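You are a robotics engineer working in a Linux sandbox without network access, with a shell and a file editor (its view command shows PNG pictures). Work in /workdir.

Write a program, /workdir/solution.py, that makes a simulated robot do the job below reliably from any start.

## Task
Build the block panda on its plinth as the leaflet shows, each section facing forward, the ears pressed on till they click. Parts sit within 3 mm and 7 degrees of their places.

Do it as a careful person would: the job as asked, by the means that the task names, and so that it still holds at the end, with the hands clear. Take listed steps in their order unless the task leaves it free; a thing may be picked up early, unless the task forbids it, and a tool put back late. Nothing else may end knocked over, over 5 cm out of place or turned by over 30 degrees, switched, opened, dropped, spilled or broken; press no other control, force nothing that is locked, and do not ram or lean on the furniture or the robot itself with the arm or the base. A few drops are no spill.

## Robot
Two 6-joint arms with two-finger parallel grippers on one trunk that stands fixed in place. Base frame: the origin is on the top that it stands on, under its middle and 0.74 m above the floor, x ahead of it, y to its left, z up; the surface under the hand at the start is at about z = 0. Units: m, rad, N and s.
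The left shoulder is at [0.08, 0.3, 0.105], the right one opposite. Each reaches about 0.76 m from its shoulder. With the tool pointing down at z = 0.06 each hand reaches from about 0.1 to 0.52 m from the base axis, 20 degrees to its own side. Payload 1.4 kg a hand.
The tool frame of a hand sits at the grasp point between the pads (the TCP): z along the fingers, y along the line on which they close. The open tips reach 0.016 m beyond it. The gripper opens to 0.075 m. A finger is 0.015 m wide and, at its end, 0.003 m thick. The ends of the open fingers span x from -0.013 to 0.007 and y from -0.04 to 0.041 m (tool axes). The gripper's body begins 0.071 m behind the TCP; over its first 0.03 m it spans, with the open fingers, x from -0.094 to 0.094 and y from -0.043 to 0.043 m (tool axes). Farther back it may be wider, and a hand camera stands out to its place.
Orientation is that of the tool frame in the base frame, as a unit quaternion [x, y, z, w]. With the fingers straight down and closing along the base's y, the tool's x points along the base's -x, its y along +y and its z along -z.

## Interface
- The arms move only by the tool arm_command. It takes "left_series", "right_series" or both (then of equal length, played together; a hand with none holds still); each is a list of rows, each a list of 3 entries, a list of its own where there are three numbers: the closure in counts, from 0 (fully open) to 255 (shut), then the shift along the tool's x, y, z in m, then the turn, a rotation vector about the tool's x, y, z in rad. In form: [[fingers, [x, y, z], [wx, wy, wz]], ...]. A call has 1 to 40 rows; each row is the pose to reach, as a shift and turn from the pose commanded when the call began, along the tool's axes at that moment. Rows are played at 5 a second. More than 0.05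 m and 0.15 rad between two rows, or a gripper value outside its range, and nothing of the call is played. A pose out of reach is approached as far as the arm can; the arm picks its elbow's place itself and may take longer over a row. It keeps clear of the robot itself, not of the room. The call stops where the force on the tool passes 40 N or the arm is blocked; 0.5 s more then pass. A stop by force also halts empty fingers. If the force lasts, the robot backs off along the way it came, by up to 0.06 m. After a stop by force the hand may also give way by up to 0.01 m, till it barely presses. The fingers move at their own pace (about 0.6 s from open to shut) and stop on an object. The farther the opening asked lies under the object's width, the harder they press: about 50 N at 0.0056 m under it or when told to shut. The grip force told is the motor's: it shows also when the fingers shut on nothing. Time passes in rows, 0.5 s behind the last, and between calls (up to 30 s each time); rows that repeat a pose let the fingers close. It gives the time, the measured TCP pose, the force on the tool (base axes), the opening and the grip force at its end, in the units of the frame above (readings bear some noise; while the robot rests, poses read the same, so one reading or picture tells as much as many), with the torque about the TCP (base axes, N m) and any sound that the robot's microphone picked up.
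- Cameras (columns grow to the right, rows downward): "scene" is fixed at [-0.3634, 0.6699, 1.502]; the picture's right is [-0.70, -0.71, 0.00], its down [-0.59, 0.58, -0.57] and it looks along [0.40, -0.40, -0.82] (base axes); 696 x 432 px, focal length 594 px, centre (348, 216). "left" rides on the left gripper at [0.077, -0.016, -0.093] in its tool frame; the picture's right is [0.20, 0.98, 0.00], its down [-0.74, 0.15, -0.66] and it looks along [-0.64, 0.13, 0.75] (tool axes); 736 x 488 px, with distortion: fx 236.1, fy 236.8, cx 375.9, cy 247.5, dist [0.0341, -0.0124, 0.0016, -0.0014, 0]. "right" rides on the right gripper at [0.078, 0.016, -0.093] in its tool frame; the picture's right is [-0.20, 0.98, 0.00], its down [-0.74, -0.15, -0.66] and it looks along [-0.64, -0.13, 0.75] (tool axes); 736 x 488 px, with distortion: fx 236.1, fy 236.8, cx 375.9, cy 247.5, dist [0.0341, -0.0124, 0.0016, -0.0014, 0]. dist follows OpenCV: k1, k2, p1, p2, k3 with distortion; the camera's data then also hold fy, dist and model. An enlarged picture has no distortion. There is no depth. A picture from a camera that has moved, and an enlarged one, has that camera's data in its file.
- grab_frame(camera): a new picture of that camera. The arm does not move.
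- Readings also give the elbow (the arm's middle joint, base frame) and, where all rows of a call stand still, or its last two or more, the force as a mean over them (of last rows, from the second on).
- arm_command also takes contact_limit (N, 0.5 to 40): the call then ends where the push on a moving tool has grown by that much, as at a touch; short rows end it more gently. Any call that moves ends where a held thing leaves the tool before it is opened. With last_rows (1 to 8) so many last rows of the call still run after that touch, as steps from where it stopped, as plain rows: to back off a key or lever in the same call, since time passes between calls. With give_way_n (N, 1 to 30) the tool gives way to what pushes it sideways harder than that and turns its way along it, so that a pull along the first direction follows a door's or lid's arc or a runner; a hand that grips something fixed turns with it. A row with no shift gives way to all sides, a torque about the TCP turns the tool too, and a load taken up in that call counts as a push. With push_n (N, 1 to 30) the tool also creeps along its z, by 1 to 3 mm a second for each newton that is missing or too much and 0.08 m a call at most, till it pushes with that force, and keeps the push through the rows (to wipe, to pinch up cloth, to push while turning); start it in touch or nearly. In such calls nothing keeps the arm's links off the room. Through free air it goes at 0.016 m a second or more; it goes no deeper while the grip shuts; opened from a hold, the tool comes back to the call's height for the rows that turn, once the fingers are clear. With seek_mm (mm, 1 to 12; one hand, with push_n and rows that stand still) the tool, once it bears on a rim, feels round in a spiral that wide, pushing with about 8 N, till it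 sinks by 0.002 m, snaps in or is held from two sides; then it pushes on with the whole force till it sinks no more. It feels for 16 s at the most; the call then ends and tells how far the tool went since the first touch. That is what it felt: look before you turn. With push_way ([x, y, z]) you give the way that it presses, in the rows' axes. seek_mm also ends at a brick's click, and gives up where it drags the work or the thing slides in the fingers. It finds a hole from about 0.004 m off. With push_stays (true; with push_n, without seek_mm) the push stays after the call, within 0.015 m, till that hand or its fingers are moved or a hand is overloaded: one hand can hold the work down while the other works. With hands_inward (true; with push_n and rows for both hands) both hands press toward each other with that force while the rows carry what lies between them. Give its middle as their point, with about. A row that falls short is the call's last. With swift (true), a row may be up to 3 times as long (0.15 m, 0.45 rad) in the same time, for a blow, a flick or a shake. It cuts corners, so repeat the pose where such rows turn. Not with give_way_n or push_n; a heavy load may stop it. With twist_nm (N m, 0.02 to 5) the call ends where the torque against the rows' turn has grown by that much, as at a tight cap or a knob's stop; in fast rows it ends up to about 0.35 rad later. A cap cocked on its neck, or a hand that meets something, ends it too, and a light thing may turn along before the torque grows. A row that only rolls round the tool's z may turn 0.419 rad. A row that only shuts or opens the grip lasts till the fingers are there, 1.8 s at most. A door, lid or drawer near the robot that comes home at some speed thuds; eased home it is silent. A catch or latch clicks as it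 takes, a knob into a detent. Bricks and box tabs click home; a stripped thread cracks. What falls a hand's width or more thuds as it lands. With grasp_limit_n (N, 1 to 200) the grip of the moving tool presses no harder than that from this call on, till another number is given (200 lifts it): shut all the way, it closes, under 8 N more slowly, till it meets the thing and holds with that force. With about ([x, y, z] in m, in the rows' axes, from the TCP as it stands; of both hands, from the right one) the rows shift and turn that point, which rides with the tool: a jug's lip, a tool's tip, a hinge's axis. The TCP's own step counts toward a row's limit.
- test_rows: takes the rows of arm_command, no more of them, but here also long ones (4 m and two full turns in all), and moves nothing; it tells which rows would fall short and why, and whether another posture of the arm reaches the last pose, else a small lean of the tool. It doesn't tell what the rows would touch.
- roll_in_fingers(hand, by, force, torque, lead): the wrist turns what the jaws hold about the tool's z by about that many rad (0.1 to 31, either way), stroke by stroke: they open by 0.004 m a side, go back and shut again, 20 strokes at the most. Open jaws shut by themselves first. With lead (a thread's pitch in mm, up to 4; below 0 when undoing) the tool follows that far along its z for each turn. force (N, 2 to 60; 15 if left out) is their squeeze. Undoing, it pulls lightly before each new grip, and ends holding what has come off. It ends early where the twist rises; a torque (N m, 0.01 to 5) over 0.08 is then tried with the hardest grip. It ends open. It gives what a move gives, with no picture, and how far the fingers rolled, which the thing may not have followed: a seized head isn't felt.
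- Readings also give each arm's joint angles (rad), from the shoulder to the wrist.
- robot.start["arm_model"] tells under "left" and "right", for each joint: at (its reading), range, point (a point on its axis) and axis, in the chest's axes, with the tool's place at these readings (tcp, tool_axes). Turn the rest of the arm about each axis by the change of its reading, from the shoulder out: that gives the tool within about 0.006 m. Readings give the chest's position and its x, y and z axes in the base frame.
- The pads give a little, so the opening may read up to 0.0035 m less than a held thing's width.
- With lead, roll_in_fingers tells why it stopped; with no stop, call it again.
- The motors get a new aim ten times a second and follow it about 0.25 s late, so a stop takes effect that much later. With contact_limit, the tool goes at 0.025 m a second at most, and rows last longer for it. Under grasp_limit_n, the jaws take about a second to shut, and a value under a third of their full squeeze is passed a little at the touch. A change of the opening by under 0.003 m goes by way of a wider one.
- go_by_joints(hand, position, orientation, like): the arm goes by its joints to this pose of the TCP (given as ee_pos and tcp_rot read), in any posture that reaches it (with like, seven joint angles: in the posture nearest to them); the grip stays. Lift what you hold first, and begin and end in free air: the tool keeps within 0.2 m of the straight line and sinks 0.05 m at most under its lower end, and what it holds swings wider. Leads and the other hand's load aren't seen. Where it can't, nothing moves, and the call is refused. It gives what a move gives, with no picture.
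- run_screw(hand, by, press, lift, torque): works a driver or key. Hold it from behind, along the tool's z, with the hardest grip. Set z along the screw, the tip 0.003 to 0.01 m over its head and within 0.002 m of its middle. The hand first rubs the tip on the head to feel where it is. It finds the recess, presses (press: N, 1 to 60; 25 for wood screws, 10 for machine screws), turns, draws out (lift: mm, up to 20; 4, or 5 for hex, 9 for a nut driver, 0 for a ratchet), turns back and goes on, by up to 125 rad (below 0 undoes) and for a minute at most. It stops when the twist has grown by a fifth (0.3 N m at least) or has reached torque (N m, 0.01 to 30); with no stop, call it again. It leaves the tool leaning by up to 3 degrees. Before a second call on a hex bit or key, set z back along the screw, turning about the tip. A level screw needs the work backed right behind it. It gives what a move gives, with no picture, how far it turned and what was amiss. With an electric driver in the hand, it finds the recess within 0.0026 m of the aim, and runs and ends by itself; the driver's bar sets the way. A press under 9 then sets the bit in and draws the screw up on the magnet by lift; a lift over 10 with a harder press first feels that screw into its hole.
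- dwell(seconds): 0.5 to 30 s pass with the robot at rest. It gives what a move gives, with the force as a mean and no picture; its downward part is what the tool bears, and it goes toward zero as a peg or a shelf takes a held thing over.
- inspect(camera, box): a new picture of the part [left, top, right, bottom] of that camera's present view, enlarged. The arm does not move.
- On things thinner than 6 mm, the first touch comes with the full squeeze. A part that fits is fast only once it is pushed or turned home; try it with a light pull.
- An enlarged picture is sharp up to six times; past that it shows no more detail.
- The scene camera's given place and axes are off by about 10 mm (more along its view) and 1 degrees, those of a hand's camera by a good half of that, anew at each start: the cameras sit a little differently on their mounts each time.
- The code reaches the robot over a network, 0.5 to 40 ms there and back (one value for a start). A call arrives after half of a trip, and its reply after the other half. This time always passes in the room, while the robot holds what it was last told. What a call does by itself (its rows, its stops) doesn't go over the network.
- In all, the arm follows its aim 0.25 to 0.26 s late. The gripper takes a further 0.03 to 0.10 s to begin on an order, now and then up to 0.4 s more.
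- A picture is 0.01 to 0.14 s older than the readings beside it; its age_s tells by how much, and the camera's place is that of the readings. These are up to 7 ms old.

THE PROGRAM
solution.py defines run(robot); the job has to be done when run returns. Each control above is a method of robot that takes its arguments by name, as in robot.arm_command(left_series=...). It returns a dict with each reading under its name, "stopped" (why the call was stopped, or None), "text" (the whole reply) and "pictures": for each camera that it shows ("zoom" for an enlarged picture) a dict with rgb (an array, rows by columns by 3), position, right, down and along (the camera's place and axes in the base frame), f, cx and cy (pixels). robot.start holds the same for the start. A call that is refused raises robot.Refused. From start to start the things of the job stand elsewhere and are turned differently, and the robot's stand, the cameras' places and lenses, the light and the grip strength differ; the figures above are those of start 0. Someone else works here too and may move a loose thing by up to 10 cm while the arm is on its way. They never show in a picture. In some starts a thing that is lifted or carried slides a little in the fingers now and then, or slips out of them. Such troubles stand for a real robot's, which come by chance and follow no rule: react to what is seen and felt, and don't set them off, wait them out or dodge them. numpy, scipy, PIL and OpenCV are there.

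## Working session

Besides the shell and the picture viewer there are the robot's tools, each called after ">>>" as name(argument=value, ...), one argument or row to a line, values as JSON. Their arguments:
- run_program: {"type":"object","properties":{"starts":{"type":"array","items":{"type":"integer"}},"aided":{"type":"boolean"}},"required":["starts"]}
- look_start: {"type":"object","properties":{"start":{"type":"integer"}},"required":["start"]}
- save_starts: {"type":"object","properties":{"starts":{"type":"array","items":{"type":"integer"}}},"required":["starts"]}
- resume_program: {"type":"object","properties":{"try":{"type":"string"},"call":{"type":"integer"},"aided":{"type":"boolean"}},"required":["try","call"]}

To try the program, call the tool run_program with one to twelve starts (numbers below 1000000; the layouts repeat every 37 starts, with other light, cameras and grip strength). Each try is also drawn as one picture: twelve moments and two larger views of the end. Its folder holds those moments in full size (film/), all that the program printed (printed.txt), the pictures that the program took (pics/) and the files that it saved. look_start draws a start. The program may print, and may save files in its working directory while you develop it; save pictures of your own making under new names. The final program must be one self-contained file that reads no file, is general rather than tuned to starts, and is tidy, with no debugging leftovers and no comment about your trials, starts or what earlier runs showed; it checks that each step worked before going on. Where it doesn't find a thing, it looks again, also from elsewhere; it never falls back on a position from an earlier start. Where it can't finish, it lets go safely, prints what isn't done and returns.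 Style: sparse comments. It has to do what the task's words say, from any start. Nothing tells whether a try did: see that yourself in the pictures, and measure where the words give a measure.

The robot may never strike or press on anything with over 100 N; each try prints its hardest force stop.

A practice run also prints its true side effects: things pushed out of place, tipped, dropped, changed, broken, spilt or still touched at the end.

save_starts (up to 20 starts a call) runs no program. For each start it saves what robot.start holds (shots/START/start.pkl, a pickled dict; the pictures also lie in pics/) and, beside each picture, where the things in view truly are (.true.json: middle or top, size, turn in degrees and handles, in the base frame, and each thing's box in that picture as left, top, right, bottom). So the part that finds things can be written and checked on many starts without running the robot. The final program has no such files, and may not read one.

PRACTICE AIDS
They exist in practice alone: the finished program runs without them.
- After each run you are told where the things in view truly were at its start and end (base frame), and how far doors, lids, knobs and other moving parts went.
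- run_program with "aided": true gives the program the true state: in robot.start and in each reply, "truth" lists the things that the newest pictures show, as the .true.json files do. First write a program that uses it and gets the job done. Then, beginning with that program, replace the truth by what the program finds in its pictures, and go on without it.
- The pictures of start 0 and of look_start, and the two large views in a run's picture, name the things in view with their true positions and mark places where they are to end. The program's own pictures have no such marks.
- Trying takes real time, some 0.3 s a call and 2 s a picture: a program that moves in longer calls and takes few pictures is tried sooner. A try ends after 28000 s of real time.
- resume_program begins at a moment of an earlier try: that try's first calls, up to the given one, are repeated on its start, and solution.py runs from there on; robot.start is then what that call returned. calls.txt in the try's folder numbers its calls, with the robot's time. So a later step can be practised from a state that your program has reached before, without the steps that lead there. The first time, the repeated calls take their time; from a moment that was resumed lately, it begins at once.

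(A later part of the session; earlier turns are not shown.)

```bash
cd /workdir && grep -v "  reach" runs/034_start116/detail.txt | awk '/STATE call 155/,/STATE call 985/' | cut -c1-200; grep -c "  reach" runs/034_start116/detail.txt; grep "ADMIT" runs/034_start116/detail.txt | head -30
```

```text
STATE call 155 built 3 t 312 312
PLAN 18.0s ('arm', 'right', True, 0, 32, 'tilt', 0, 0)
  play r 12  err [ 0.1 -0.9  1.3 -0.2 -0.2 -0.1] F [-5.  0. -1.] gap 40.8  
travel 2.2s right [ 0.47 -0.26  0.09] [ 0.1 -0.9  1.3 -0.2 -0.2 -0.1]
 guess 109 2.3s  [ 0.33 -0.16] [('snout', -28091, [0.85, 0.85, 0.02]), ('eyes', -28435, [0.82, 0.89, 0.03])]
 guess 110 3.8s tipped [ 0.33 -0.16] [('snout', -28483, [0.8, 0.87, 0.12]), ('eyes', -28594, [0.81, 0.86, 0.13])]
 guess 111 3.0s tipped [ 0.33 -0.16] [('eyes', -27127, [0.91, 0.84, 0.07]), ('eyes', -27963, [0.9, 0.85, 0.02])]
 guess 112 5.7s tipped [ 0.33 -0.16] [('head', -26230, [1.03, 0.74, 0.05]), ('head', -28889, [0.87, 0.86, -0.01])]
 guess 113 1.4s  [ 0.37 -0.17] [('snout', -21027, [0.85, 0.9, 0.06]), ('head', -21536, [0.86, 0.91, 0.08])]
 guess 114 2.9s tipped [ 0.37 -0.17] [('head', -22176, [0.81, 0.89, 0.02]), ('eyes', -22308, [0.79, 0.91, -0.0])]
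 guess 115 2.4s tipped [ 0.37 -0.17] [('snout', -20570, [0.9, 0.87, 0.05]), ('head', -21024, [0.87, 0.89, 0.07])]
 guess 116 6.0s tipped [ 0.37 -0.17] [('head', -20721, [1.0, 0.86, 0.04]), ('head', -21029, [1.0, 0.87, 0.0])]
  refit 117 0.4s arm [1.04 0.86 0.45] [-1.8  0.7 -0.2 -0.4 -0.1 -0.8]
  play r 2 {'contact_limit': 20} err [-2.   0.4 -1.   0.1  0.4  0.2] F [4. 1. 1.] gap 40.8  
  play r 2 {'contact_limit': 20} err [ 0.7  0.9  0.2 -0.2 -0.   0.2] F [8. 0. 1.] gap 40.8  
  play r 6 {'contact_limit': 12} err [ 1.9 -1.4  1.7 -0.2  0.  -0.4] F [-0.  0.  1.] gap 40.8  
  play r 2 {'contact_limit': 12} err [-1.5  0.2 -0.9  0.1 -0.2  0.1] F [ 4. -0. -0.] gap 40.8  
  play r 3  err [ 1.  -0.1 -0.1 -0.1 -0.1 -0. ] F [-2. -1.  1.] gap 31.4  
  play r 4  err [-0.6  2.   1.3  0.  -0.1  0.1] F [-4. -1. -2.] gap 31.4  
  refit 118 0.3s arm [0.95 0.89 0.48] [-0.1  1.3 -0.3  0.4  0.7  0.6]
 grip [-0.98  0.12 -0.6  -0.75 -0.31 -0.63]
  play r 20  err [ 1.3 -0.4  0.7  0.6  0.1 -0.1] F [1. 0. 1.] gap 31.4  
travel 10.9s right [ 0.4  -0.04  0.1 ] [ 1.3 -0.4  0.7  0.6  0.1 -0.1]
  refit 119 1.4s plinth [0.95 0.99 0.3 ] [ 0.3 -1.9  1.  -0.1  0.2  0.1]
  refit 120 0.9s arm [0.97 0.97 0.53] [ 0.1 -0.1 -0.4 -0.3  0.1 -0. ]
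 see 4.3s arm [-12.1   1.8  23.6   0.4   1.1  -0.3] own [-0.3  0.3 -0.2  0.1]
  play r 3 {'contact_limit': 20} err [-2.1 -1.3 -1.7 -0.2  0.3  0.1] F [3. 3. 1.] gap 31.4  
  play r 2 {'contact_limit': 20} err [ 1.3  0.6  1.2  0.2 -0.  -0. ] F [-3. -2. -2.] gap 31.4  
  refit 121 0.8s plinth [0.95 0.98 0.29] [ 0.2 -1.2 -0.2 -0.2  0.  -0. ]
  refit 122 0.8s arm [0.76 0.97 0.56] [-0.  -0.1  0.  -0.1  0.  -0. ]
 see 3.4s arm [-1.9  1.1 14.9  0.1  0.3 -0. ] own [-0.3  0.4 -0.3  0.1]
  play r 2 {'contact_limit': 20} err [ 0.1  0.6  0.  -0.2  0.  -0. ] F [ 2.  1. -1.] gap 31.4  
  refit 123 0.8s plinth [0.95 0.98 0.3 ] [-0.3  0.8  0.2 -0.  -0.1  0. ]
  refit 124 0.9s arm [0.71 0.97 0.54] [ 0.  -0.1  0.  -0.1 -0.  -0. ]
 see 3.5s arm [ 0.4  0.5 13.2 -0.1 -0.3 -0. ] own [-0.4  0.4 -0.3  0.1]
  play r 7 {'contact_limit': 12} err [-0.3 -0.5  2.   0.1 -0.1 -0. ] F [4. 4. 6.] gap 31.4  
  refit 125 0.7s plinth [0.96 0.99 0.32] [-0.1  0.1 -0.9 -0.   0.1  0. ]
  refit 126 0.7s arm [0.54 0.97 0.61] [-0.  -0.1  0.2  0.1 -0.1  0. ]
 see 3.6s arm [ 0.5 -0.1 -0.   0.2  0.1 -0. ] own [-0.4  0.4 -0.3  0.1]
  play r 3  err [-0.1 -0.1 -0.9  0.  -0.   0. ] F [1. 1. 1.] gap 41.4  
  play r 4  err [ 0.2  0.9 -1.6 -0.1  0.1  0.1] F [-3. -3. -1.] gap 41.4  
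  refit 127 0.8s plinth [0.95 0.99 0.3 ] [-0.8  0.6  0.5  0.   0.   0.1]
  refit 128 1.0s arm [0.69 0.94 0.61] [-1.1 -0.3  1.7  1.  -1.3 -0.1]
 see 3.2s arm [ 1.2  0.   1.5  1.2  1.1 -0.3] own [-0.3  0.3 -0.3  0.1]
STATE call 231 built 4 t 377 377
PLAN 13.8s ('arm', 'right', True, 0, 32, 'tilt', 36, 35)
  play r 18  err [-0.8 -0.6  0.3 -0.4 -0.1  0.1] F [1. 2. 2.] gap 41.4  
travel 3.2s right [0.11 0.16 0.09] [-0.8 -0.6  0.3 -0.4 -0.1  0.1]
  refit 130 0.4s arm [1.03 0.96 0.51] [-0.6  3.9  4.   0.5  0.7  0.7]
  play r 2 {'contact_limit': 20} err [-0.4 -0.1 -0.  -0.1 -0.  -0.1] F [ 0. -1.  0.] gap 41.4  
  play r 4 {'contact_limit': 12} err [ 2.6 -0.   5.1  0.  -0.  -0.5] F [-1.  0.  0.] gap 41.4 STOP out of reach {'right hand out of reach, approached as far as the arm can': "row 3 (row 3: the arm wou
  play r 2 {'contact_limit': 19} err [ 2.6 -0.   5.1  0.  -0.  -0.5] F [-0.  0.  1.] gap 41.4 STOP out of reach {'right hand out of reach, approached as far as the arm can': "row 1 (row 1: the arm wou
TROUBLE the fingers do not get round the arm
  play r 4  err [-0.8 -1.4 -2.4 -0.   0.1  0.1] F [-1. -2. -2.] gap 41.4  
  play r 17  err [-0.3  3.8  0.3  0.5  0.1  0.1] F [1. 3. 1.] gap 75.0  
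travel 3.6s right [ 0.3  -0.05  0.15] [-0.3  3.8  0.3  0.5  0.1  0.1]
  refit 131 0.6s plinth [0.97 0.99 0.33] [ 2.1 -0.7  1.1 -0.1 -0.2 -0.7]
STATE call 286 built 4 t 395 395
PLAN 18.4s ('arm', 'right', True, 0, 32, 'tilt', 30, 29)
  play r 16  err [-0.  -3.4  1.3  0.  -0.7  0.3] F [1. 1. 2.] gap 41.0  
travel 2.8s right [0.11 0.16 0.09] [-0.  -3.4  1.3  0.  -0.7  0.3]
  refit 134 0.2s arm [1.04 0.96 0.51] [-1.8  0.6  0.4  0.  -0.2  0.2]
  play r 2 {'contact_limit': 20} err [-0.8 -0.7 -1.7 -0.1  0.2  0.2] F [ 0. -0.  0.] gap 41.0  
  play r 4 {'contact_limit': 12} err [-0.5 -0.8  6.5 -0.2  0.3  0.2] F [ 0. -0.  2.] gap 41.0 STOP out of reach {'right hand out of reach, approached as far as the arm can': "row 3 (row 3: the arm wou
  play r 3 {'contact_limit': 19} err [ 0.5 -0.1  5.  -0.2  0.3  0. ] F [ 0. -2.  0.] gap 41.0 STOP out of reach {'right hand out of reach, approached as far as the arm can': "row 2 (row 2: the arm wou
TROUBLE the fingers do not get round the arm
  play r 4  err [-0.4  1.1 -1.2  0.1 -0.   0. ] F [-1. -2. -1.] gap 41.0  
  play r 15  err [-2.8 -0.7  1.1  0.2  0.1 -0.4] F [4. 3. 2.] gap 75.0  
travel 3.6s right [ 0.34 -0.14  0.18] [-2.8 -0.7  1.1  0.2  0.1 -0.4]
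  refit 135 0.5s plinth [0.98 0.98 0.33] [-0.6  0.8 -0.3  0.1  0.2  0.3]
STATE call 368 built 4 t 411 411
PLAN 45.5s ('arm', 'left', False, 0, 24, 'tilt', -37, -36)
  play r 18  err [ 2.7 -1.4  0.1 -0.1  0.2  0.2] F [-1.  3. -4.] gap 75.0  
travel 2.9s right [ 0.31 -0.59  0.26] [ 2.7 -1.4  0.1 -0.1  0.2  0.2]
  play l 24  err [-0.5  0.4  0.   0.3 -0.4 -0.1] F [-1.  1.  1.] gap 33.2  
travel 7.3s left [0.1  0.18 0.09] [-0.5  0.4  0.   0.3 -0.4 -0.1]
  refit 138 0.1s arm [1.05 0.97 0.5 ] [ 3.  -2.2 -3.1  0.4  0.5 -0.4]
  play l 3 {'contact_limit': 20} err [ 0.1  0.4 -0.1  0.2  0.4 -0. ] F [-1.  1.  1.] gap 33.2  
  play l 6 {'contact_limit': 12} err [ 1.2 -1.5 11.5 -0.4  0.1  0. ] F [-0.  1.  1.] gap 33.2 STOP out of reach {'left hand out of reach, approached as far as the arm can': "row 4 (row 4: the arm woul
  play l 3 {'contact_limit': 19} err [ 1.2 -1.5 11.5 -0.4  0.1  0. ] F [1. 1. 1.] gap 33.2 STOP out of reach {'left hand out of reach, approached as far as the arm can': "row 1 (row 1: the arm would m
TROUBLE the fingers do not get round the arm
  play l 4  err [ 0.7  0.2 -2.2  0.   0.1  0.2] F [ 0. -0. -1.] gap 33.2  
  play l 15  err [-1.9  1.7  0.9  0.2 -0.1 -0.1] F [-4.  2. -2.] gap 74.8  
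travel 3.4s left [ 0.39 -0.    0.14] [-1.9  1.7  0.9  0.2 -0.1 -0.1]
  refit 139 0.6s plinth [0.98 0.99 0.35] [-0.1  0.9 -3.6  0.6  0.6  0.3]
STATE call 525 built 4 t 437 437
PLAN 68.7s ('arm', 'right', False, 0, 24, 'tilt', -1, 0)
  play l 17  err [-2.3 -0.8 -2.6 -0.5 -0.   0. ] F [2. 2. 1.] gap 74.8  
travel 3.4s left [0.31 0.58 0.26] [-2.3 -0.8 -2.6 -0.5 -0.   0. ]
  play r 29  err [-0.2  2.1  1.1  0.2 -0.3  0.4] F [ 1. -2.  0.] gap 32.8  
travel 8.7s right [0.1  0.18 0.09] [-0.2  2.1  1.1  0.2 -0.3  0.4]
  refit 142 0.3s arm [1.05 0.9  0.45] [-2.8 -1.8  1.6 -0.4 -0.2  0.3]
  play r 3 {'contact_limit': 20} err [-0.6 -0.7 -1.8 -0.4  0.1 -0.1] F [1. 1. 1.] gap 32.8  
  play r 8 {'contact_limit': 12} err [ 0.3 -1.2 32.7  0.8 -0.1 -0.2] F [0. 6. 2.] gap 32.8 STOP out of reach {'right hand out of reach, approached as far as the arm can': "row 2 (row 2: the arm would 
  play r 7 {'contact_limit': 19} err [ 0.3 -1.4 31.8  0.8 -0.1 -0.2] F [1. 5. 0.] gap 32.8 STOP out of reach {'right hand out of reach, approached as far as the arm can': "row 1 (row 1: the arm would 
TROUBLE the fingers do not get round the arm
  play r 4  err [-0.8 -0.7 -1.5  0.2 -0.2  0. ] F [1. 4. 0.] gap 32.8  
  play r 14  err [-0.6  1.8  0.7  0.3  0.3  0. ] F [2. 2. 1.] gap 75.0  
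travel 3.8s right [ 0.34 -0.08  0.14] [-0.6  1.8  0.7  0.3  0.3  0. ]
  refit 143 0.7s plinth [0.96 0.98 0.29] [ 0.8 -2.3  2.1  0.2 -0.3 -0.2]
STATE call 702 built 4 t 465 465
PLAN 21.6s ('arm', 'right', True, 0, 32, 'tilt', 30, 30)
  play r 21  err [ 0.4 -1.   1.6  0.1 -0.3 -0.3] F [-0. -0.  1.] gap 41.0  
travel 3.7s right [0.11 0.16 0.09] [ 0.4 -1.   1.6  0.1 -0.3 -0.3]
  refit 146 0.3s arm [1.04 0.97 0.5 ] [ 1.1  3.5  1.5 -0.  -0.   0.2]
  play r 2 {'contact_limit': 20} err [-0.2 -0.3 -1.2 -0.3  0.  -0.3] F [-1.  0.  1.] gap 41.0  
  play r 4 {'contact_limit': 12} err [ 0.8 -0.4  5.8 -0.3 -0.   0.1] F [-1. -0.  0.] gap 41.0 STOP out of reach {'right hand out of reach, approached as far as the arm can': "row 3 (row 3: the arm wou
  play r 2 {'contact_limit': 19} err [ 0.8 -0.4  5.8 -0.3 -0.   0.1] F [ 0. -1.  0.] gap 41.0 STOP out of reach {'right hand out of reach, approached as far as the arm can': "row 1 (row 1: the arm wou
TROUBLE the fingers do not get round the arm
  play r 4  err [-0.1  1.2 -2.2 -0.1  0.   0.1] F [ 0. -0. -1.] gap 41.0  
  play r 15  err [ 2.   2.3 -1.   0.7  0.1  0.3] F [4. 4. 1.] gap 75.0  
travel 3.6s right [ 0.33 -0.12  0.16] [ 2.   2.3 -1.   0.7  0.1  0.3]
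  refit 147 1.1s plinth [0.96 0.98 0.3 ] [ 0.9  1.2  0.2 -0.3 -0.5  0.3]
STATE call 789 built 4 t 483 483
PLAN 47.4s ('arm', 'left', False, 0, 24, 'tilt', 5, 6)
  play r 15  err [-4.  -2.7  3.3 -0.6  0.4 -0.1] F [ 1. -2.  0.] gap 75.0  
travel 3.1s right [ 0.31 -0.59  0.26] [-4.  -2.7  3.3 -0.6  0.4 -0.1]
  play l 23  err [ 3.   2.7 -1.2  0.5  0.1 -0.3] F [ 1. -1.  1.] gap 33.2  
travel 7.5s left [0.11 0.18 0.09] [ 3.   2.7 -1.2  0.5  0.1 -0.3]
  refit 150 0.3s arm [1.04 0.92 0.49] [ 3.  -1.6 -1.9  0.3 -0.1 -0.4]
  play l 2 {'contact_limit': 20} err [ 0.1 -0.2  0.1  0.2  0.2  0. ] F [ 1. -1.  1.] gap 33.2  
  play l 6 {'contact_limit': 12} err [-0.6 -0.4  5.5 -0.1  0.   0. ] F [-0. -1.  1.] gap 33.2 STOP out of reach {'left hand out of reach, approached as far as the arm can': "row 5 (row 5: the arm woul
  play l 2 {'contact_limit': 19} err [-0.2 -1.1  0.7 -0.2 -0.   0. ] F [1. 1. 1.] gap 33.2  
  play l 3  err [-0.2  0.4 -0.7  0.   0.1 -0.2] F [-0.  0.  0.] gap 23.4  
  play l 4  err [-0.9 -0.3 -8.3  0.4  0.4  0.5] F [-1. -1. -3.] gap 23.4 STOP stopped in row 4 (left hand): the force on the tool passed its limit a 
  refit 151 0.4s arm [0.93 0.9  0.49] [ 5.8 -0.3 -1.6 -1.5 -7.   0.1]
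  refit 152 0.9s arm [0.93 0.9  0.5 ] [ 5.8 -0.3 -1.7 -1.5 -7.   0. ]
 grip [-5.43  0.72  2.82  0.29 -7.07 -0.18]
  play l 15  err [-17.7  73.    2.5   0.9  -5.5 -39. ] F [ 0. -1.  2.] gap 23.6 STOP stopped in row 3 (left hand): the force on the tool passed its limit a 
TROUBLE the left arm was stopped on its way
  play l 4  err [-0.4  0.7 -0.7  0.2  0.1  0. ] F [-0. -1.  1.] gap 23.6  
  play l 14  err [ 2.6  0.5  0.   0.2 -0.4  0.1] F [-0. -1.  1.] gap 23.2  
travel 6.4s left [0.13 0.09 0.08] [ 2.6  0.5  0.   0.2 -0.4  0.1]
  refit 153 0.7s arm [0.96 0.91 0.38] [ 1.9 -3.5 -4.5 -3.9 -2.4 -0.1]
  refit 154 1.0s arm [0.96 0.92 0.44] [ 2.1 -3.8 -5.7 -3.9 -2.5 -0.3]
  play l 3 {'contact_limit': 20} err [-0.7 -0.2 -0.3 -0.3  0.  -0.1] F [-1.  1. -1.] gap 23.2  
  play l 7 {'contact_limit': 12} err [-2.   1.4  6.5  0.3  0.4 -0.2] F [-1.  1. -0.] gap 23.2 STOP stopped in row 6 (left hand): the force on the tool changed by as much 
  play l 3  err [-0.4 -0.2 -0.8  0.2  0.1 -0.1] F [-1.  1. -1.] gap 34.2  
  play l 4  err [-0.  -0.2 -0.3 -0.2 -0.1  0.1] F [ 1.  0. -1.] gap 34.2  
  refit 155 0.3s arm [1.06 0.9  0.5 ] [-0.2  1.   0.8  0.4  0.6 -0.2]
  play l 13  err [ 0.5  1.3  1.1 -0.1 -0.2  0.4] F [-4.  5. -4.] gap 75.0  
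travel 3.4s left [ 0.29 -0.11  0.17] [ 0.5  1.3  1.1 -0.1 -0.2  0.4]
  refit 156 0.6s plinth [0.96 0.98 0.31] [-1.6 -1.2  2.  -0.3  0.7  0. ]
STATE call 964 built 4 t 526 526
PLAN 1.6s ('arm', 'right', True, 0, 32, 'tilt', 18, 18)
  play l 22  err [ 2.6 -2.9  1.2 -0.2  0.2 -0.5] F [0. 0. 1.] gap 75.0  
travel 4.0s left [0.31 0.58 0.26] [ 2.6 -2.9  1.2 -0.2  0.2 -0.5]
  play r 27  err [-0.2  2.   4.   0.3 -0.3  0.2] F [-0.  0.  2.] gap 41.0  
travel 9.5s right [0.12 0.1  0.09] [-0.2  2.   4.   0.3 -0.3  0.2]
  refit 159 0.5s arm [1.04 0.96 0.52] [ 0.   1.8  0.5 -0.2  0.1 -0.2]
  play r 3 {'contact_limit': 20} err [-0.4 -1.5 -1.7 -0.  -0.1  0. ] F [-0. -1.  1.] gap 41.0  
  play r 5 {'contact_limit': 12} err [-0.4 -2.2 -1.6 -0.1 -0.1 -0.1] F [-1. -1.  0.] gap 41.0  
  play r 2 {'contact_limit': 12} err [ 0.3  1.6  1.   0.2  0.5 -0.2] F [-0. -4. -1.] gap 41.0  
  play r 3  err [-0.8  0.1  0.   0.   0.   0.1] F [-0. -1. -0.] gap 31.4  
  play r 4  err [-0.  -0.1 -1.7 -0.1  0.  -0. ] F [-1.  1. -1.] gap 31.4  
  refit 160 0.2s arm [0.97 0.97 0.52] [ 1.6  0.  -0.1 -0.2 -0.3  0.4]
 grip [-0.28 -0.74  1.16  0.14 -0.52 -0.45]
  play r 33  err [-0.1  0.7  1.2 -0.3 -0.1 -0.3] F [-3. -1. -1.] gap 31.4  
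travel 13.8s right [ 0.4  -0.18  0.1 ] [-0.1  0.7  1.2 -0.3 -0.1 -0.3]
  refit 161 0.7s plinth [0.76 0.82 0.38] [-0.9  2.8 -2.4  0.  -0.4 -0.3]
  refit 162 0.4s arm [0.98 0.99 0.51] [ 0.1 -0.  -0.3 -0.   0.  -0.1]
 see 2.6s arm [12.4  1.4 27.6 -0.3 -0.4 -0.1] own [-0.2  0.1 -0.2 -0. ]
  play r 3 {'contact_limit': 20} err [ 1.1  0.2 -0.   0.2  0.2  0.6] F [ 1. -0.  1.] gap 31.4  
  play r 2 {'contact_limit': 20} err [-0.7 -0.3 -1.5  0.2  0.4 -0. ] F [2. 1. 0.] gap 31.4  
  refit 163 0.5s plinth [0.78 0.84 0.35] [-0.3  0.5 -0.1  0.   0.  -0. ]
  refit 164 0.5s arm [0.98 0.99 0.44] [ 0.  -0.1  0.1  0.  -0.  -0. ]
 see 2.5s arm [ 0.6 -0.7 12.2 -0.4  0.1 -0.1] own [-0.2  0.2 -0.3 -0. ]
  play r 7 {'contact_limit': 12} err [ 0.2  0.5  3.4  0.1 -0.2  0. ] F [ 4. -0.  7.] gap 31.4  
  refit 165 0.5s plinth [0.78 0.8  0.37] [ 0.5  0.4 -0.   0.1 -0.2 -0. ]
  refit 166 0.5s arm [0.97 0.99 0.46] [-0.2 -0.9  1.1  0.3 -0.1 -0.1]
 see 2.7s arm [-0.1 -0.2  0.4  0.1 -0.   0. ] own [-0.2  0.2 -0.3 -0. ]
  play r 3  err [-0.8 -0.7 -2.5 -0.4 -0.  -0.2] F [-1. -2. -0.] gap 41.4  
  play r 4  err [-0.2 -1.4 -0.8  0.  -0.1 -0.2] F [-0.  0. -1.] gap 41.4  
  refit 167 0.4s plinth [0.82 0.96 0.37] [ 0.5 -1.6  1.  -0.1 -0.1 -0.1]
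  refit 168 0.7s arm [1.03 0.98 0.47] [-0.2 -3.1  3.2  0.3 -1.1 -1. ]
 see 2.4s arm [ 1.6 -0.4  2.6  0.9  0.5 -0.9] own [-0.2  0.2 -0.3 -0. ]
STATE call 985 built 5 t 565 565
714
ADMIT head [ 0.259 -0.43   0.019] 5740 
ADMIT leg [ 0.397 -0.269  0.019] 1774 
ADMIT foot [ 0.588 -0.354  0.012] 90 
ADMIT eyes [ 0.457 -0.384  0.019] 6534 
ADMIT leg [0.318 0.04  0.02 ] 984 
ADMIT hip [0.398 0.096 0.021] 5340 
ADMIT snout [0.29  0.19  0.021] 2223 
ADMIT shoulder [0.46  0.178 0.023] 4844 
ADMIT scarf [ 0.259 -0.267  0.017] 5943 
ADMIT belly [ 0.231 -0.123  0.025] 8815 
ADMIT ear [ 0.133 -0.126  0.013] 1787 
ADMIT arm [0.105 0.173 0.031] 1421 
ADMIT ear [0.537 0.235 0.012] 1034 
ADMIT foot [0.594 0.183 0.012] 276 
ADMIT head [ 0.254 -0.43   0.024] 4088 
ADMIT arm [ 0.467 -0.255  0.036] 3290 
ADMIT foot [ 0.588 -0.347  0.012] 666 
ADMIT foot [0.596 0.187 0.009] 403 
ADMIT foot [ 0.588 -0.346  0.011] 1600 
ADMIT foot [0.595 0.185 0.011] 638 
```

```bash
cd /workdir && grep -E "STOP" runs/034_start116/detail.txt | cut -c60-700; cat src/c_arm.py; sed -n 1,130p src/e_room.py
```

```text
0.3  0.1] F [-2. -1. -2.] gap 39.6 STOP stopped in row 5 (right hand): the force on the tool changed by as muc 
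0.  -0.5] F [-1.  0.  0.] gap 41.4 STOP out of reach {'right hand out of reach, approached as far as the arm can': "row 3 (row 3: the arm would meet the robot's body; short by 0.005 m and 0.0 rad)"}
0.  -0.5] F [-0.  0.  1.] gap 41.4 STOP out of reach {'right hand out of reach, approached as far as the arm can': "row 1 (row 1: the arm would meet the robot's body; short by 0.005 m and 0.0 rad)"}
0.3  0.2] F [ 0. -0.  2.] gap 41.0 STOP out of reach {'right hand out of reach, approached as far as the arm can': "row 3 (row 3: the arm would meet the robot's body; short by 0.007 m and 0.0 rad)"}
0.3  0. ] F [ 0. -2.  0.] gap 41.0 STOP out of reach {'right hand out of reach, approached as far as the arm can': "row 2 (row 2: the arm would meet the robot's body; short by 0.006 m and 0.0 rad)"}
0.1  0. ] F [-0.  1.  1.] gap 33.2 STOP out of reach {'left hand out of reach, approached as far as the arm can': "row 4 (row 4: the arm would meet the robot's body; short by 0.005 m and 0.0 rad)"}
0.1  0. ] F [1. 1. 1.] gap 33.2 STOP out of reach {'left hand out of reach, approached as far as the arm can': "row 1 (row 1: the arm would meet the robot's body; short by 0.005 m and 0.0 rad)"}
0.1 -0.2] F [0. 6. 2.] gap 32.8 STOP out of reach {'right hand out of reach, approached as far as the arm can': "row 2 (row 2: the arm would meet the robot's body; short by 0.007 m and 0.0 rad)"}
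0.1 -0.2] F [1. 5. 0.] gap 32.8 STOP out of reach {'right hand out of reach, approached as far as the arm can': "row 1 (row 1: the arm would meet the robot's body; short by 0.005 m and 0.0 rad)"}
0.   0.1] F [-1. -0.  0.] gap 41.0 STOP out of reach {'right hand out of reach, approached as far as the arm can': "row 3 (row 3: the arm would meet the robot's body; short by 0.005 m and 0.0 rad)"}
0.   0.1] F [ 0. -1.  0.] gap 41.0 STOP out of reach {'right hand out of reach, approached as far as the arm can': "row 1 (row 1: the arm would meet the robot's body; short by 0.006 m and 0.0 rad)"}
0.   0. ] F [-0. -1.  1.] gap 33.2 STOP out of reach {'left hand out of reach, approached as far as the arm can': "row 5 (row 5: the arm would meet the robot's body; short by 0.005 m and 0.0 rad)"}
-3.] gap 23.4 STOP stopped in row 4 (left hand): the force on the tool passed its limit a 
0. -1.  2.] gap 23.6 STOP stopped in row 3 (left hand): the force on the tool passed its limit a 
0.4 -0.2] F [-1.  1. -0.] gap 23.2 STOP stopped in row 6 (left hand): the force on the tool changed by as much 
0.1 -0.1] F [-1.  0.  1.] gap 23.6 STOP stopped in row 7 (right hand): the force on the tool changed by as muc 
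0.1  0.1] F [ 1. -0.  2.] gap 47.2 STOP stopped in row 7 (right hand): the force on the tool changed by as muc 
# ---------------------------------------------------------------- the arms

HANDS = ('left', 'right')
SIDE = {'left': 1, 'right': -1}
DOWN = np.diag([-1., 1, -1, 1])
JOINT_LOW = np.array([-2.583, -1.536, .035, -1.536, .035, -2.059])
JOINT_HIGH = np.array([3.019, 2.059, 3.054, 1.536, 3.107, 2.059])
UPPER_ARM, FOREARM, WRIST, TOOL, CRANK = .264, (.245, .06), .0735, .1668, .044


def links(hand, q):
    """The frames of the six links, then that of the tool."""
    s = SIDE[hand]
    steps = [shift(.06, .3 * s) @ turn(2, -s * q[0]), shift(.02, 0, .105) @ turn(1, q[1]),
             shift(z=UPPER_ARM) @ turn(1, q[2] - np.pi / 2),
             shift(FOREARM[0], 0, FOREARM[1]) @ turn(1, q[3] - np.pi / 2),
             shift(z=-WRIST) @ turn(0, s * (q[4] - np.pi / 2)), turn(2, s * q[5]), shift(-CRANK, 0, -TOOL) @ DOWN]
    return list(itertools.accumulate(steps, np.matmul))


def joints_for(hand, M):
    """Joint angles for one tool pose or an array of them; NaN where it is too far."""
    s = SIDE[hand]
    x, z = M[..., :3, 0], M[..., :3, 2]
    w = M[..., :3, 3] - CRANK * x - TOOL * z - [.06, .3 * s, 0]
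    pan = np.arctan2(w[..., 1], w[..., 0])
    c, n = np.cos(pan), np.sin(pan)
    (zr, zs), (xr, xs) = [(v[..., 0] * c + v[..., 1] * n, v[..., 1] * c - v[..., 0] * n) for v in (z, x)]
    pitch, yaw = np.arctan2(-zr, -z[..., 2]), np.arcsin(np.clip(zs, -1, 1))
    u = np.hypot(w[..., 0], w[..., 1]) + WRIST * np.sin(pitch) - .02
    v = w[..., 2] + WRIST * np.cos(pitch) - .105
    d = np.hypot(u, v)
    cos = (UPPER_ARM ** 2 + d * d - norm(FOREARM) ** 2) / (2 * UPPER_ARM * d)
    lean = np.arctan2(u, v) - np.arccos(np.where(d < UPPER_ARM + norm(FOREARM), np.clip(cos, -1, 1), np.nan))
    dip = np.arctan2(FOREARM[1], FOREARM[0]) - np.arctan2(v - UPPER_ARM * np.cos(lean), u - UPPER_ARM * np.sin(lean))
    ahead, up = xr * np.cos(pitch) - x[..., 2] * np.sin(pitch), xr * np.sin(pitch) + x[..., 2] * np.cos(pitch)
    roll = np.arctan2(-xs * np.cos(yaw) - up * np.sin(yaw), -ahead)
    square = np.pi / 2
    return np.stack([-s * pan, lean, square + dip - lean, square + pitch - dip, square + s * yaw, s * roll], -1)


# A finger in cross sections: z, x from, x to, thickness.
FINGER = np.array([[16, -5.5, 5, 1.7], [14, -8, 6, 2.2], [-12, -32, 6, 6.5], [-32, -51, 6, 15],
                   [-45, -68, 6, 20.5], [-56, -94, 6, 25], [-72, -94, 6, 25]]) * MM
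WIDEST = 75 * MM


def finger_shape(side):
    shape = Shape()
    rings = np.array([[[b, 0, z], [b, side * t, z], [a, side * t, z], [a, 0, z]][::side] for z, a, b, t in FINGER])
    shape.add(rings[0], BLACK, 0, rings[0, 0])
    for hi, lo in zip(rings, rings[1:]):
        for i in range(4):
            shape.add([lo[i - 1], lo[i], hi[i], hi[i - 1]], BLACK, 2 + i, hi[0])
    shape.boxes.append([rings.min((0, 1)), rings.max((0, 1))])
    return shape.finish()


FINGERS = {side: finger_shape(side) for side in (1, -1)}


def fingers(gap):
    return [(FINGERS[side], shift(y=side * gap / 2)) for side in FINGERS]
# ---------------------------------------------------------------- keeping clear

def balls(points, radius):
    points = np.reshape(points, (-1, 3))
    return np.c_[points, np.full(len(points), radius)]


def moved(M, B):
    P = apply(M, B[:, :3])
    return np.concatenate([P, np.broadcast_to(B[:, 3:], P.shape[:-1] + (1,))], -1)


def finger_balls():
    out = []
    for z in np.array([16, 11, 5, -1, -7, -13, -21, -30, -39, -48, -56, -70]) * MM:
        a, b, t = [np.interp(-z, -FINGER[:, 0], column) for column in FINGER.T[1:]]
        step = 7 * MM + (16 * MM - z) / 10
        out += [balls([[x, t, z] for x in spaced(a, b, step)], (16 * MM - z) / 40),
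                balls([[x, 0, z] for x in spaced(a, b, 2.5 * step)], 0)]
    return np.concatenate(out)


FINGER_BALLS = finger_balls()
BODY_BALLS = np.r_[balls([[x, y, -.082] for x in spaced(-.084, -.004, .02) for y in spaced(-.04, .04, .02)], .018),
                   balls(spaced([-.044, 0, -.115], [-.044, 0, -.175], .02), .038), balls([-.08, 0, -.115], .028)]
CAMERA_BALLS = np.r_[balls([.085, -.017, -.102], .02), balls(spaced([-.01, 0, -.117], [.07, -.015, -.107], .012), .01)]
LINK_BALLS = {1: balls(spaced([0, 0, 0], [0, 0, UPPER_ARM], .04), .045),
              2: np.r_[balls(spaced([.04, 0, .05], [FOREARM[0], 0, FOREARM[1]], .035), .045), balls([0, 0, 0], .055)],
              3: balls([[0, 0, -.035], [0, 0, -WRIST], [.06, 0, -WRIST]], .045)}


def hand_balls(hand, gap):
    finger = FINGER_BALLS + [0, gap / 2, 0, 0]
    return np.r_[finger, finger * [1, -1, 1, 1], BODY_BALLS, CAMERA_BALLS * [1, SIDE[hand], 1, 1]]


@functools.lru_cache(None)
def part_balls(shape):
    return balls(np.r_[skin(shape.lo, shape.hi, .012), shape.pegs + [0, 0, PEG_HEIGHT]], 1 * MM)


def solid(pose, lo, hi, rounding=0.):
    """A rounded box as one row: axes, middle, half size, rounding."""
    lo, hi = np.array(lo, float), np.array(hi, float)
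    return np.r_[pose[:3, :3].ravel(), apply(pose, (lo + hi) / 2), (hi - lo) / 2, rounding]


def solids(shape, pose):
    return [solid(pose, lo, hi, RIB * (k < len(shape.boxes)) / 2) for k, (lo, hi) in enumerate(shape.hull)]


def box_distance(P, S):
    """From each of the points to each of the solids."""
    R = S[:, :9].reshape(-1, 3, 3)
    d = abs(P @ R - S[:, None, 9:12] @ R) - S[:, None, 12:15]
    return np.sqrt((np.maximum(d, 0) ** 2).sum(2)) + np.minimum(d.max(2), 0) - S[:, 15:]


def clearance(B, S, enough=.03):
    """How far a set of balls, or each of an array of such sets, is from the solids."""
    flat = B.reshape(-1, 4)
    out = np.full(len(flat), enough)
    lo, hi = flat[:, :3].min(0), flat[:, :3].max(0)
    reach = flat[:, 3].max() + enough
    half = (abs(S[:, :9]).reshape(-1, 3, 3) @ S[:, 12:15, None])[..., 0] + S[:, 15:] + reach
    near = ((S[:, 9:12] + half > lo) & (S[:, 9:12] - half < hi)).all(1)
    if len(flat) < 1000:
        if near.any():
            out = np.minimum(out, box_distance(flat[:, :3], S[near]).min(0) - flat[:, 3])
    else:
        x, y, z, r = np.ascontiguousarray(flat.T)
        for s, h in zip(S[near], half[near] - reach + enough):
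            k = np.flatnonzero((z - r < s[11] + h[2]) & (abs(x - s[9]) - r < h[0]) & (abs(y - s[10]) - r < h[1]))
            out[k] = np.minimum(out[k], box_distance(flat[k, :3], s[None])[0] - r[k])
    return out.reshape(B.shape[:-1]).min(-1)


HERE = np.eye(4)
STAND = [solid(HERE, (-2, -2, -1), (2, 2, 0)),
         solid(HERE, (-.012, -.012, -.1), (.012, .012, .06), .038), solid(HERE, (-.1, 0, .1), (0, 0, .7), .025),
         *[solid(shift(.06, y), *box) for y in (.3, -.3) for box in
           [((-.037, -.101, 0), (.037, .101, .012)), ((0, 0, .012), (0, 0, .1), .058)]]]
MAT_SIZE = np.array([.308, .778, .009])
RIM_WIDTH, RIM_HEIGHT, MAT_TO_WALL, MAT_TO_SIDE = 6 * MM, 13 * MM, .41, .83
LEAFLET_WIDTH, LEAFLET_LENGTH, LEAFLET_LEAN = .42, .3, 25 * DEG
GRID_STEP = 5 * MM
GRID = np.stack(np.meshgrid(spaced(-.1, .75, GRID_STEP), spaced(-.8, .85, GRID_STEP), 0, indexing='ij'), -1)[:, :, 0]


def side_walls(pose, distance):
    return [solid(pose, (-2, distance, 0), (2, 2, 2)), solid(pose, (-2, -2, 0), (2, -distance, 2))]


def mat_solids(pose):
    w, d = MAT_SIZE[:2] / 2
    rims = [solid(pose @ turn(2, k * np.pi / 2), (a, -b - RIM_WIDTH, 0), (a + RIM_WIDTH, b + RIM_WIDTH, RIM_HEIGHT))
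            for k, (a, b) in enumerate([(w, d), (d, w)] * 2)]
    return rims + [solid(pose, (-w, -d, 0), (w, d, MAT_SIZE[2])), solid(pose, (MAT_TO_WALL, -2, 0), (1, 2, 2))]


def leaflet_solids(pose, extra=0.):
    """The leaflet's frame lies at the middle of its foot, with x to its back."""
    w = LEAFLET_WIDTH / 2 + extra
    return [solid(pose @ turn(1, LEAFLET_LEAN), (0, -w, 0), (.01, w, LEAFLET_LENGTH), 3 * MM),
            solid(pose, (0, -w, 0), (.19, w, .006)), solid(pose, (.08, -w, 0), (.19, w, .17))]


class Thing:
    def __init__(self, kind, pose):
        self.kind, self.shape, self.pose = kind, SHAPES[kind], pose
        self.step, self.lead, self.looks = None, 0, 0

    def middle(self):
        return apply(self.pose, self.shape.middle)

    def body(self):
        return self.shape, self.pose

    def upright(self):
        return self.pose[2, 2] > .8

    def way(self):
        return nearest_rest(self.shape, self.pose)

    def overlaps(self, other):
        inner = skin(self.shape.lo + 5 * MM, self.shape.hi - 5 * MM, .008)
        inner = inner[box_distance(inner, np.array(solids(self.shape, HERE))).min(0) < -4 * MM]
        return clearance(balls(apply(self.pose, inner), 0), np.array(solids(*other.body()))) < -2 * MM
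```

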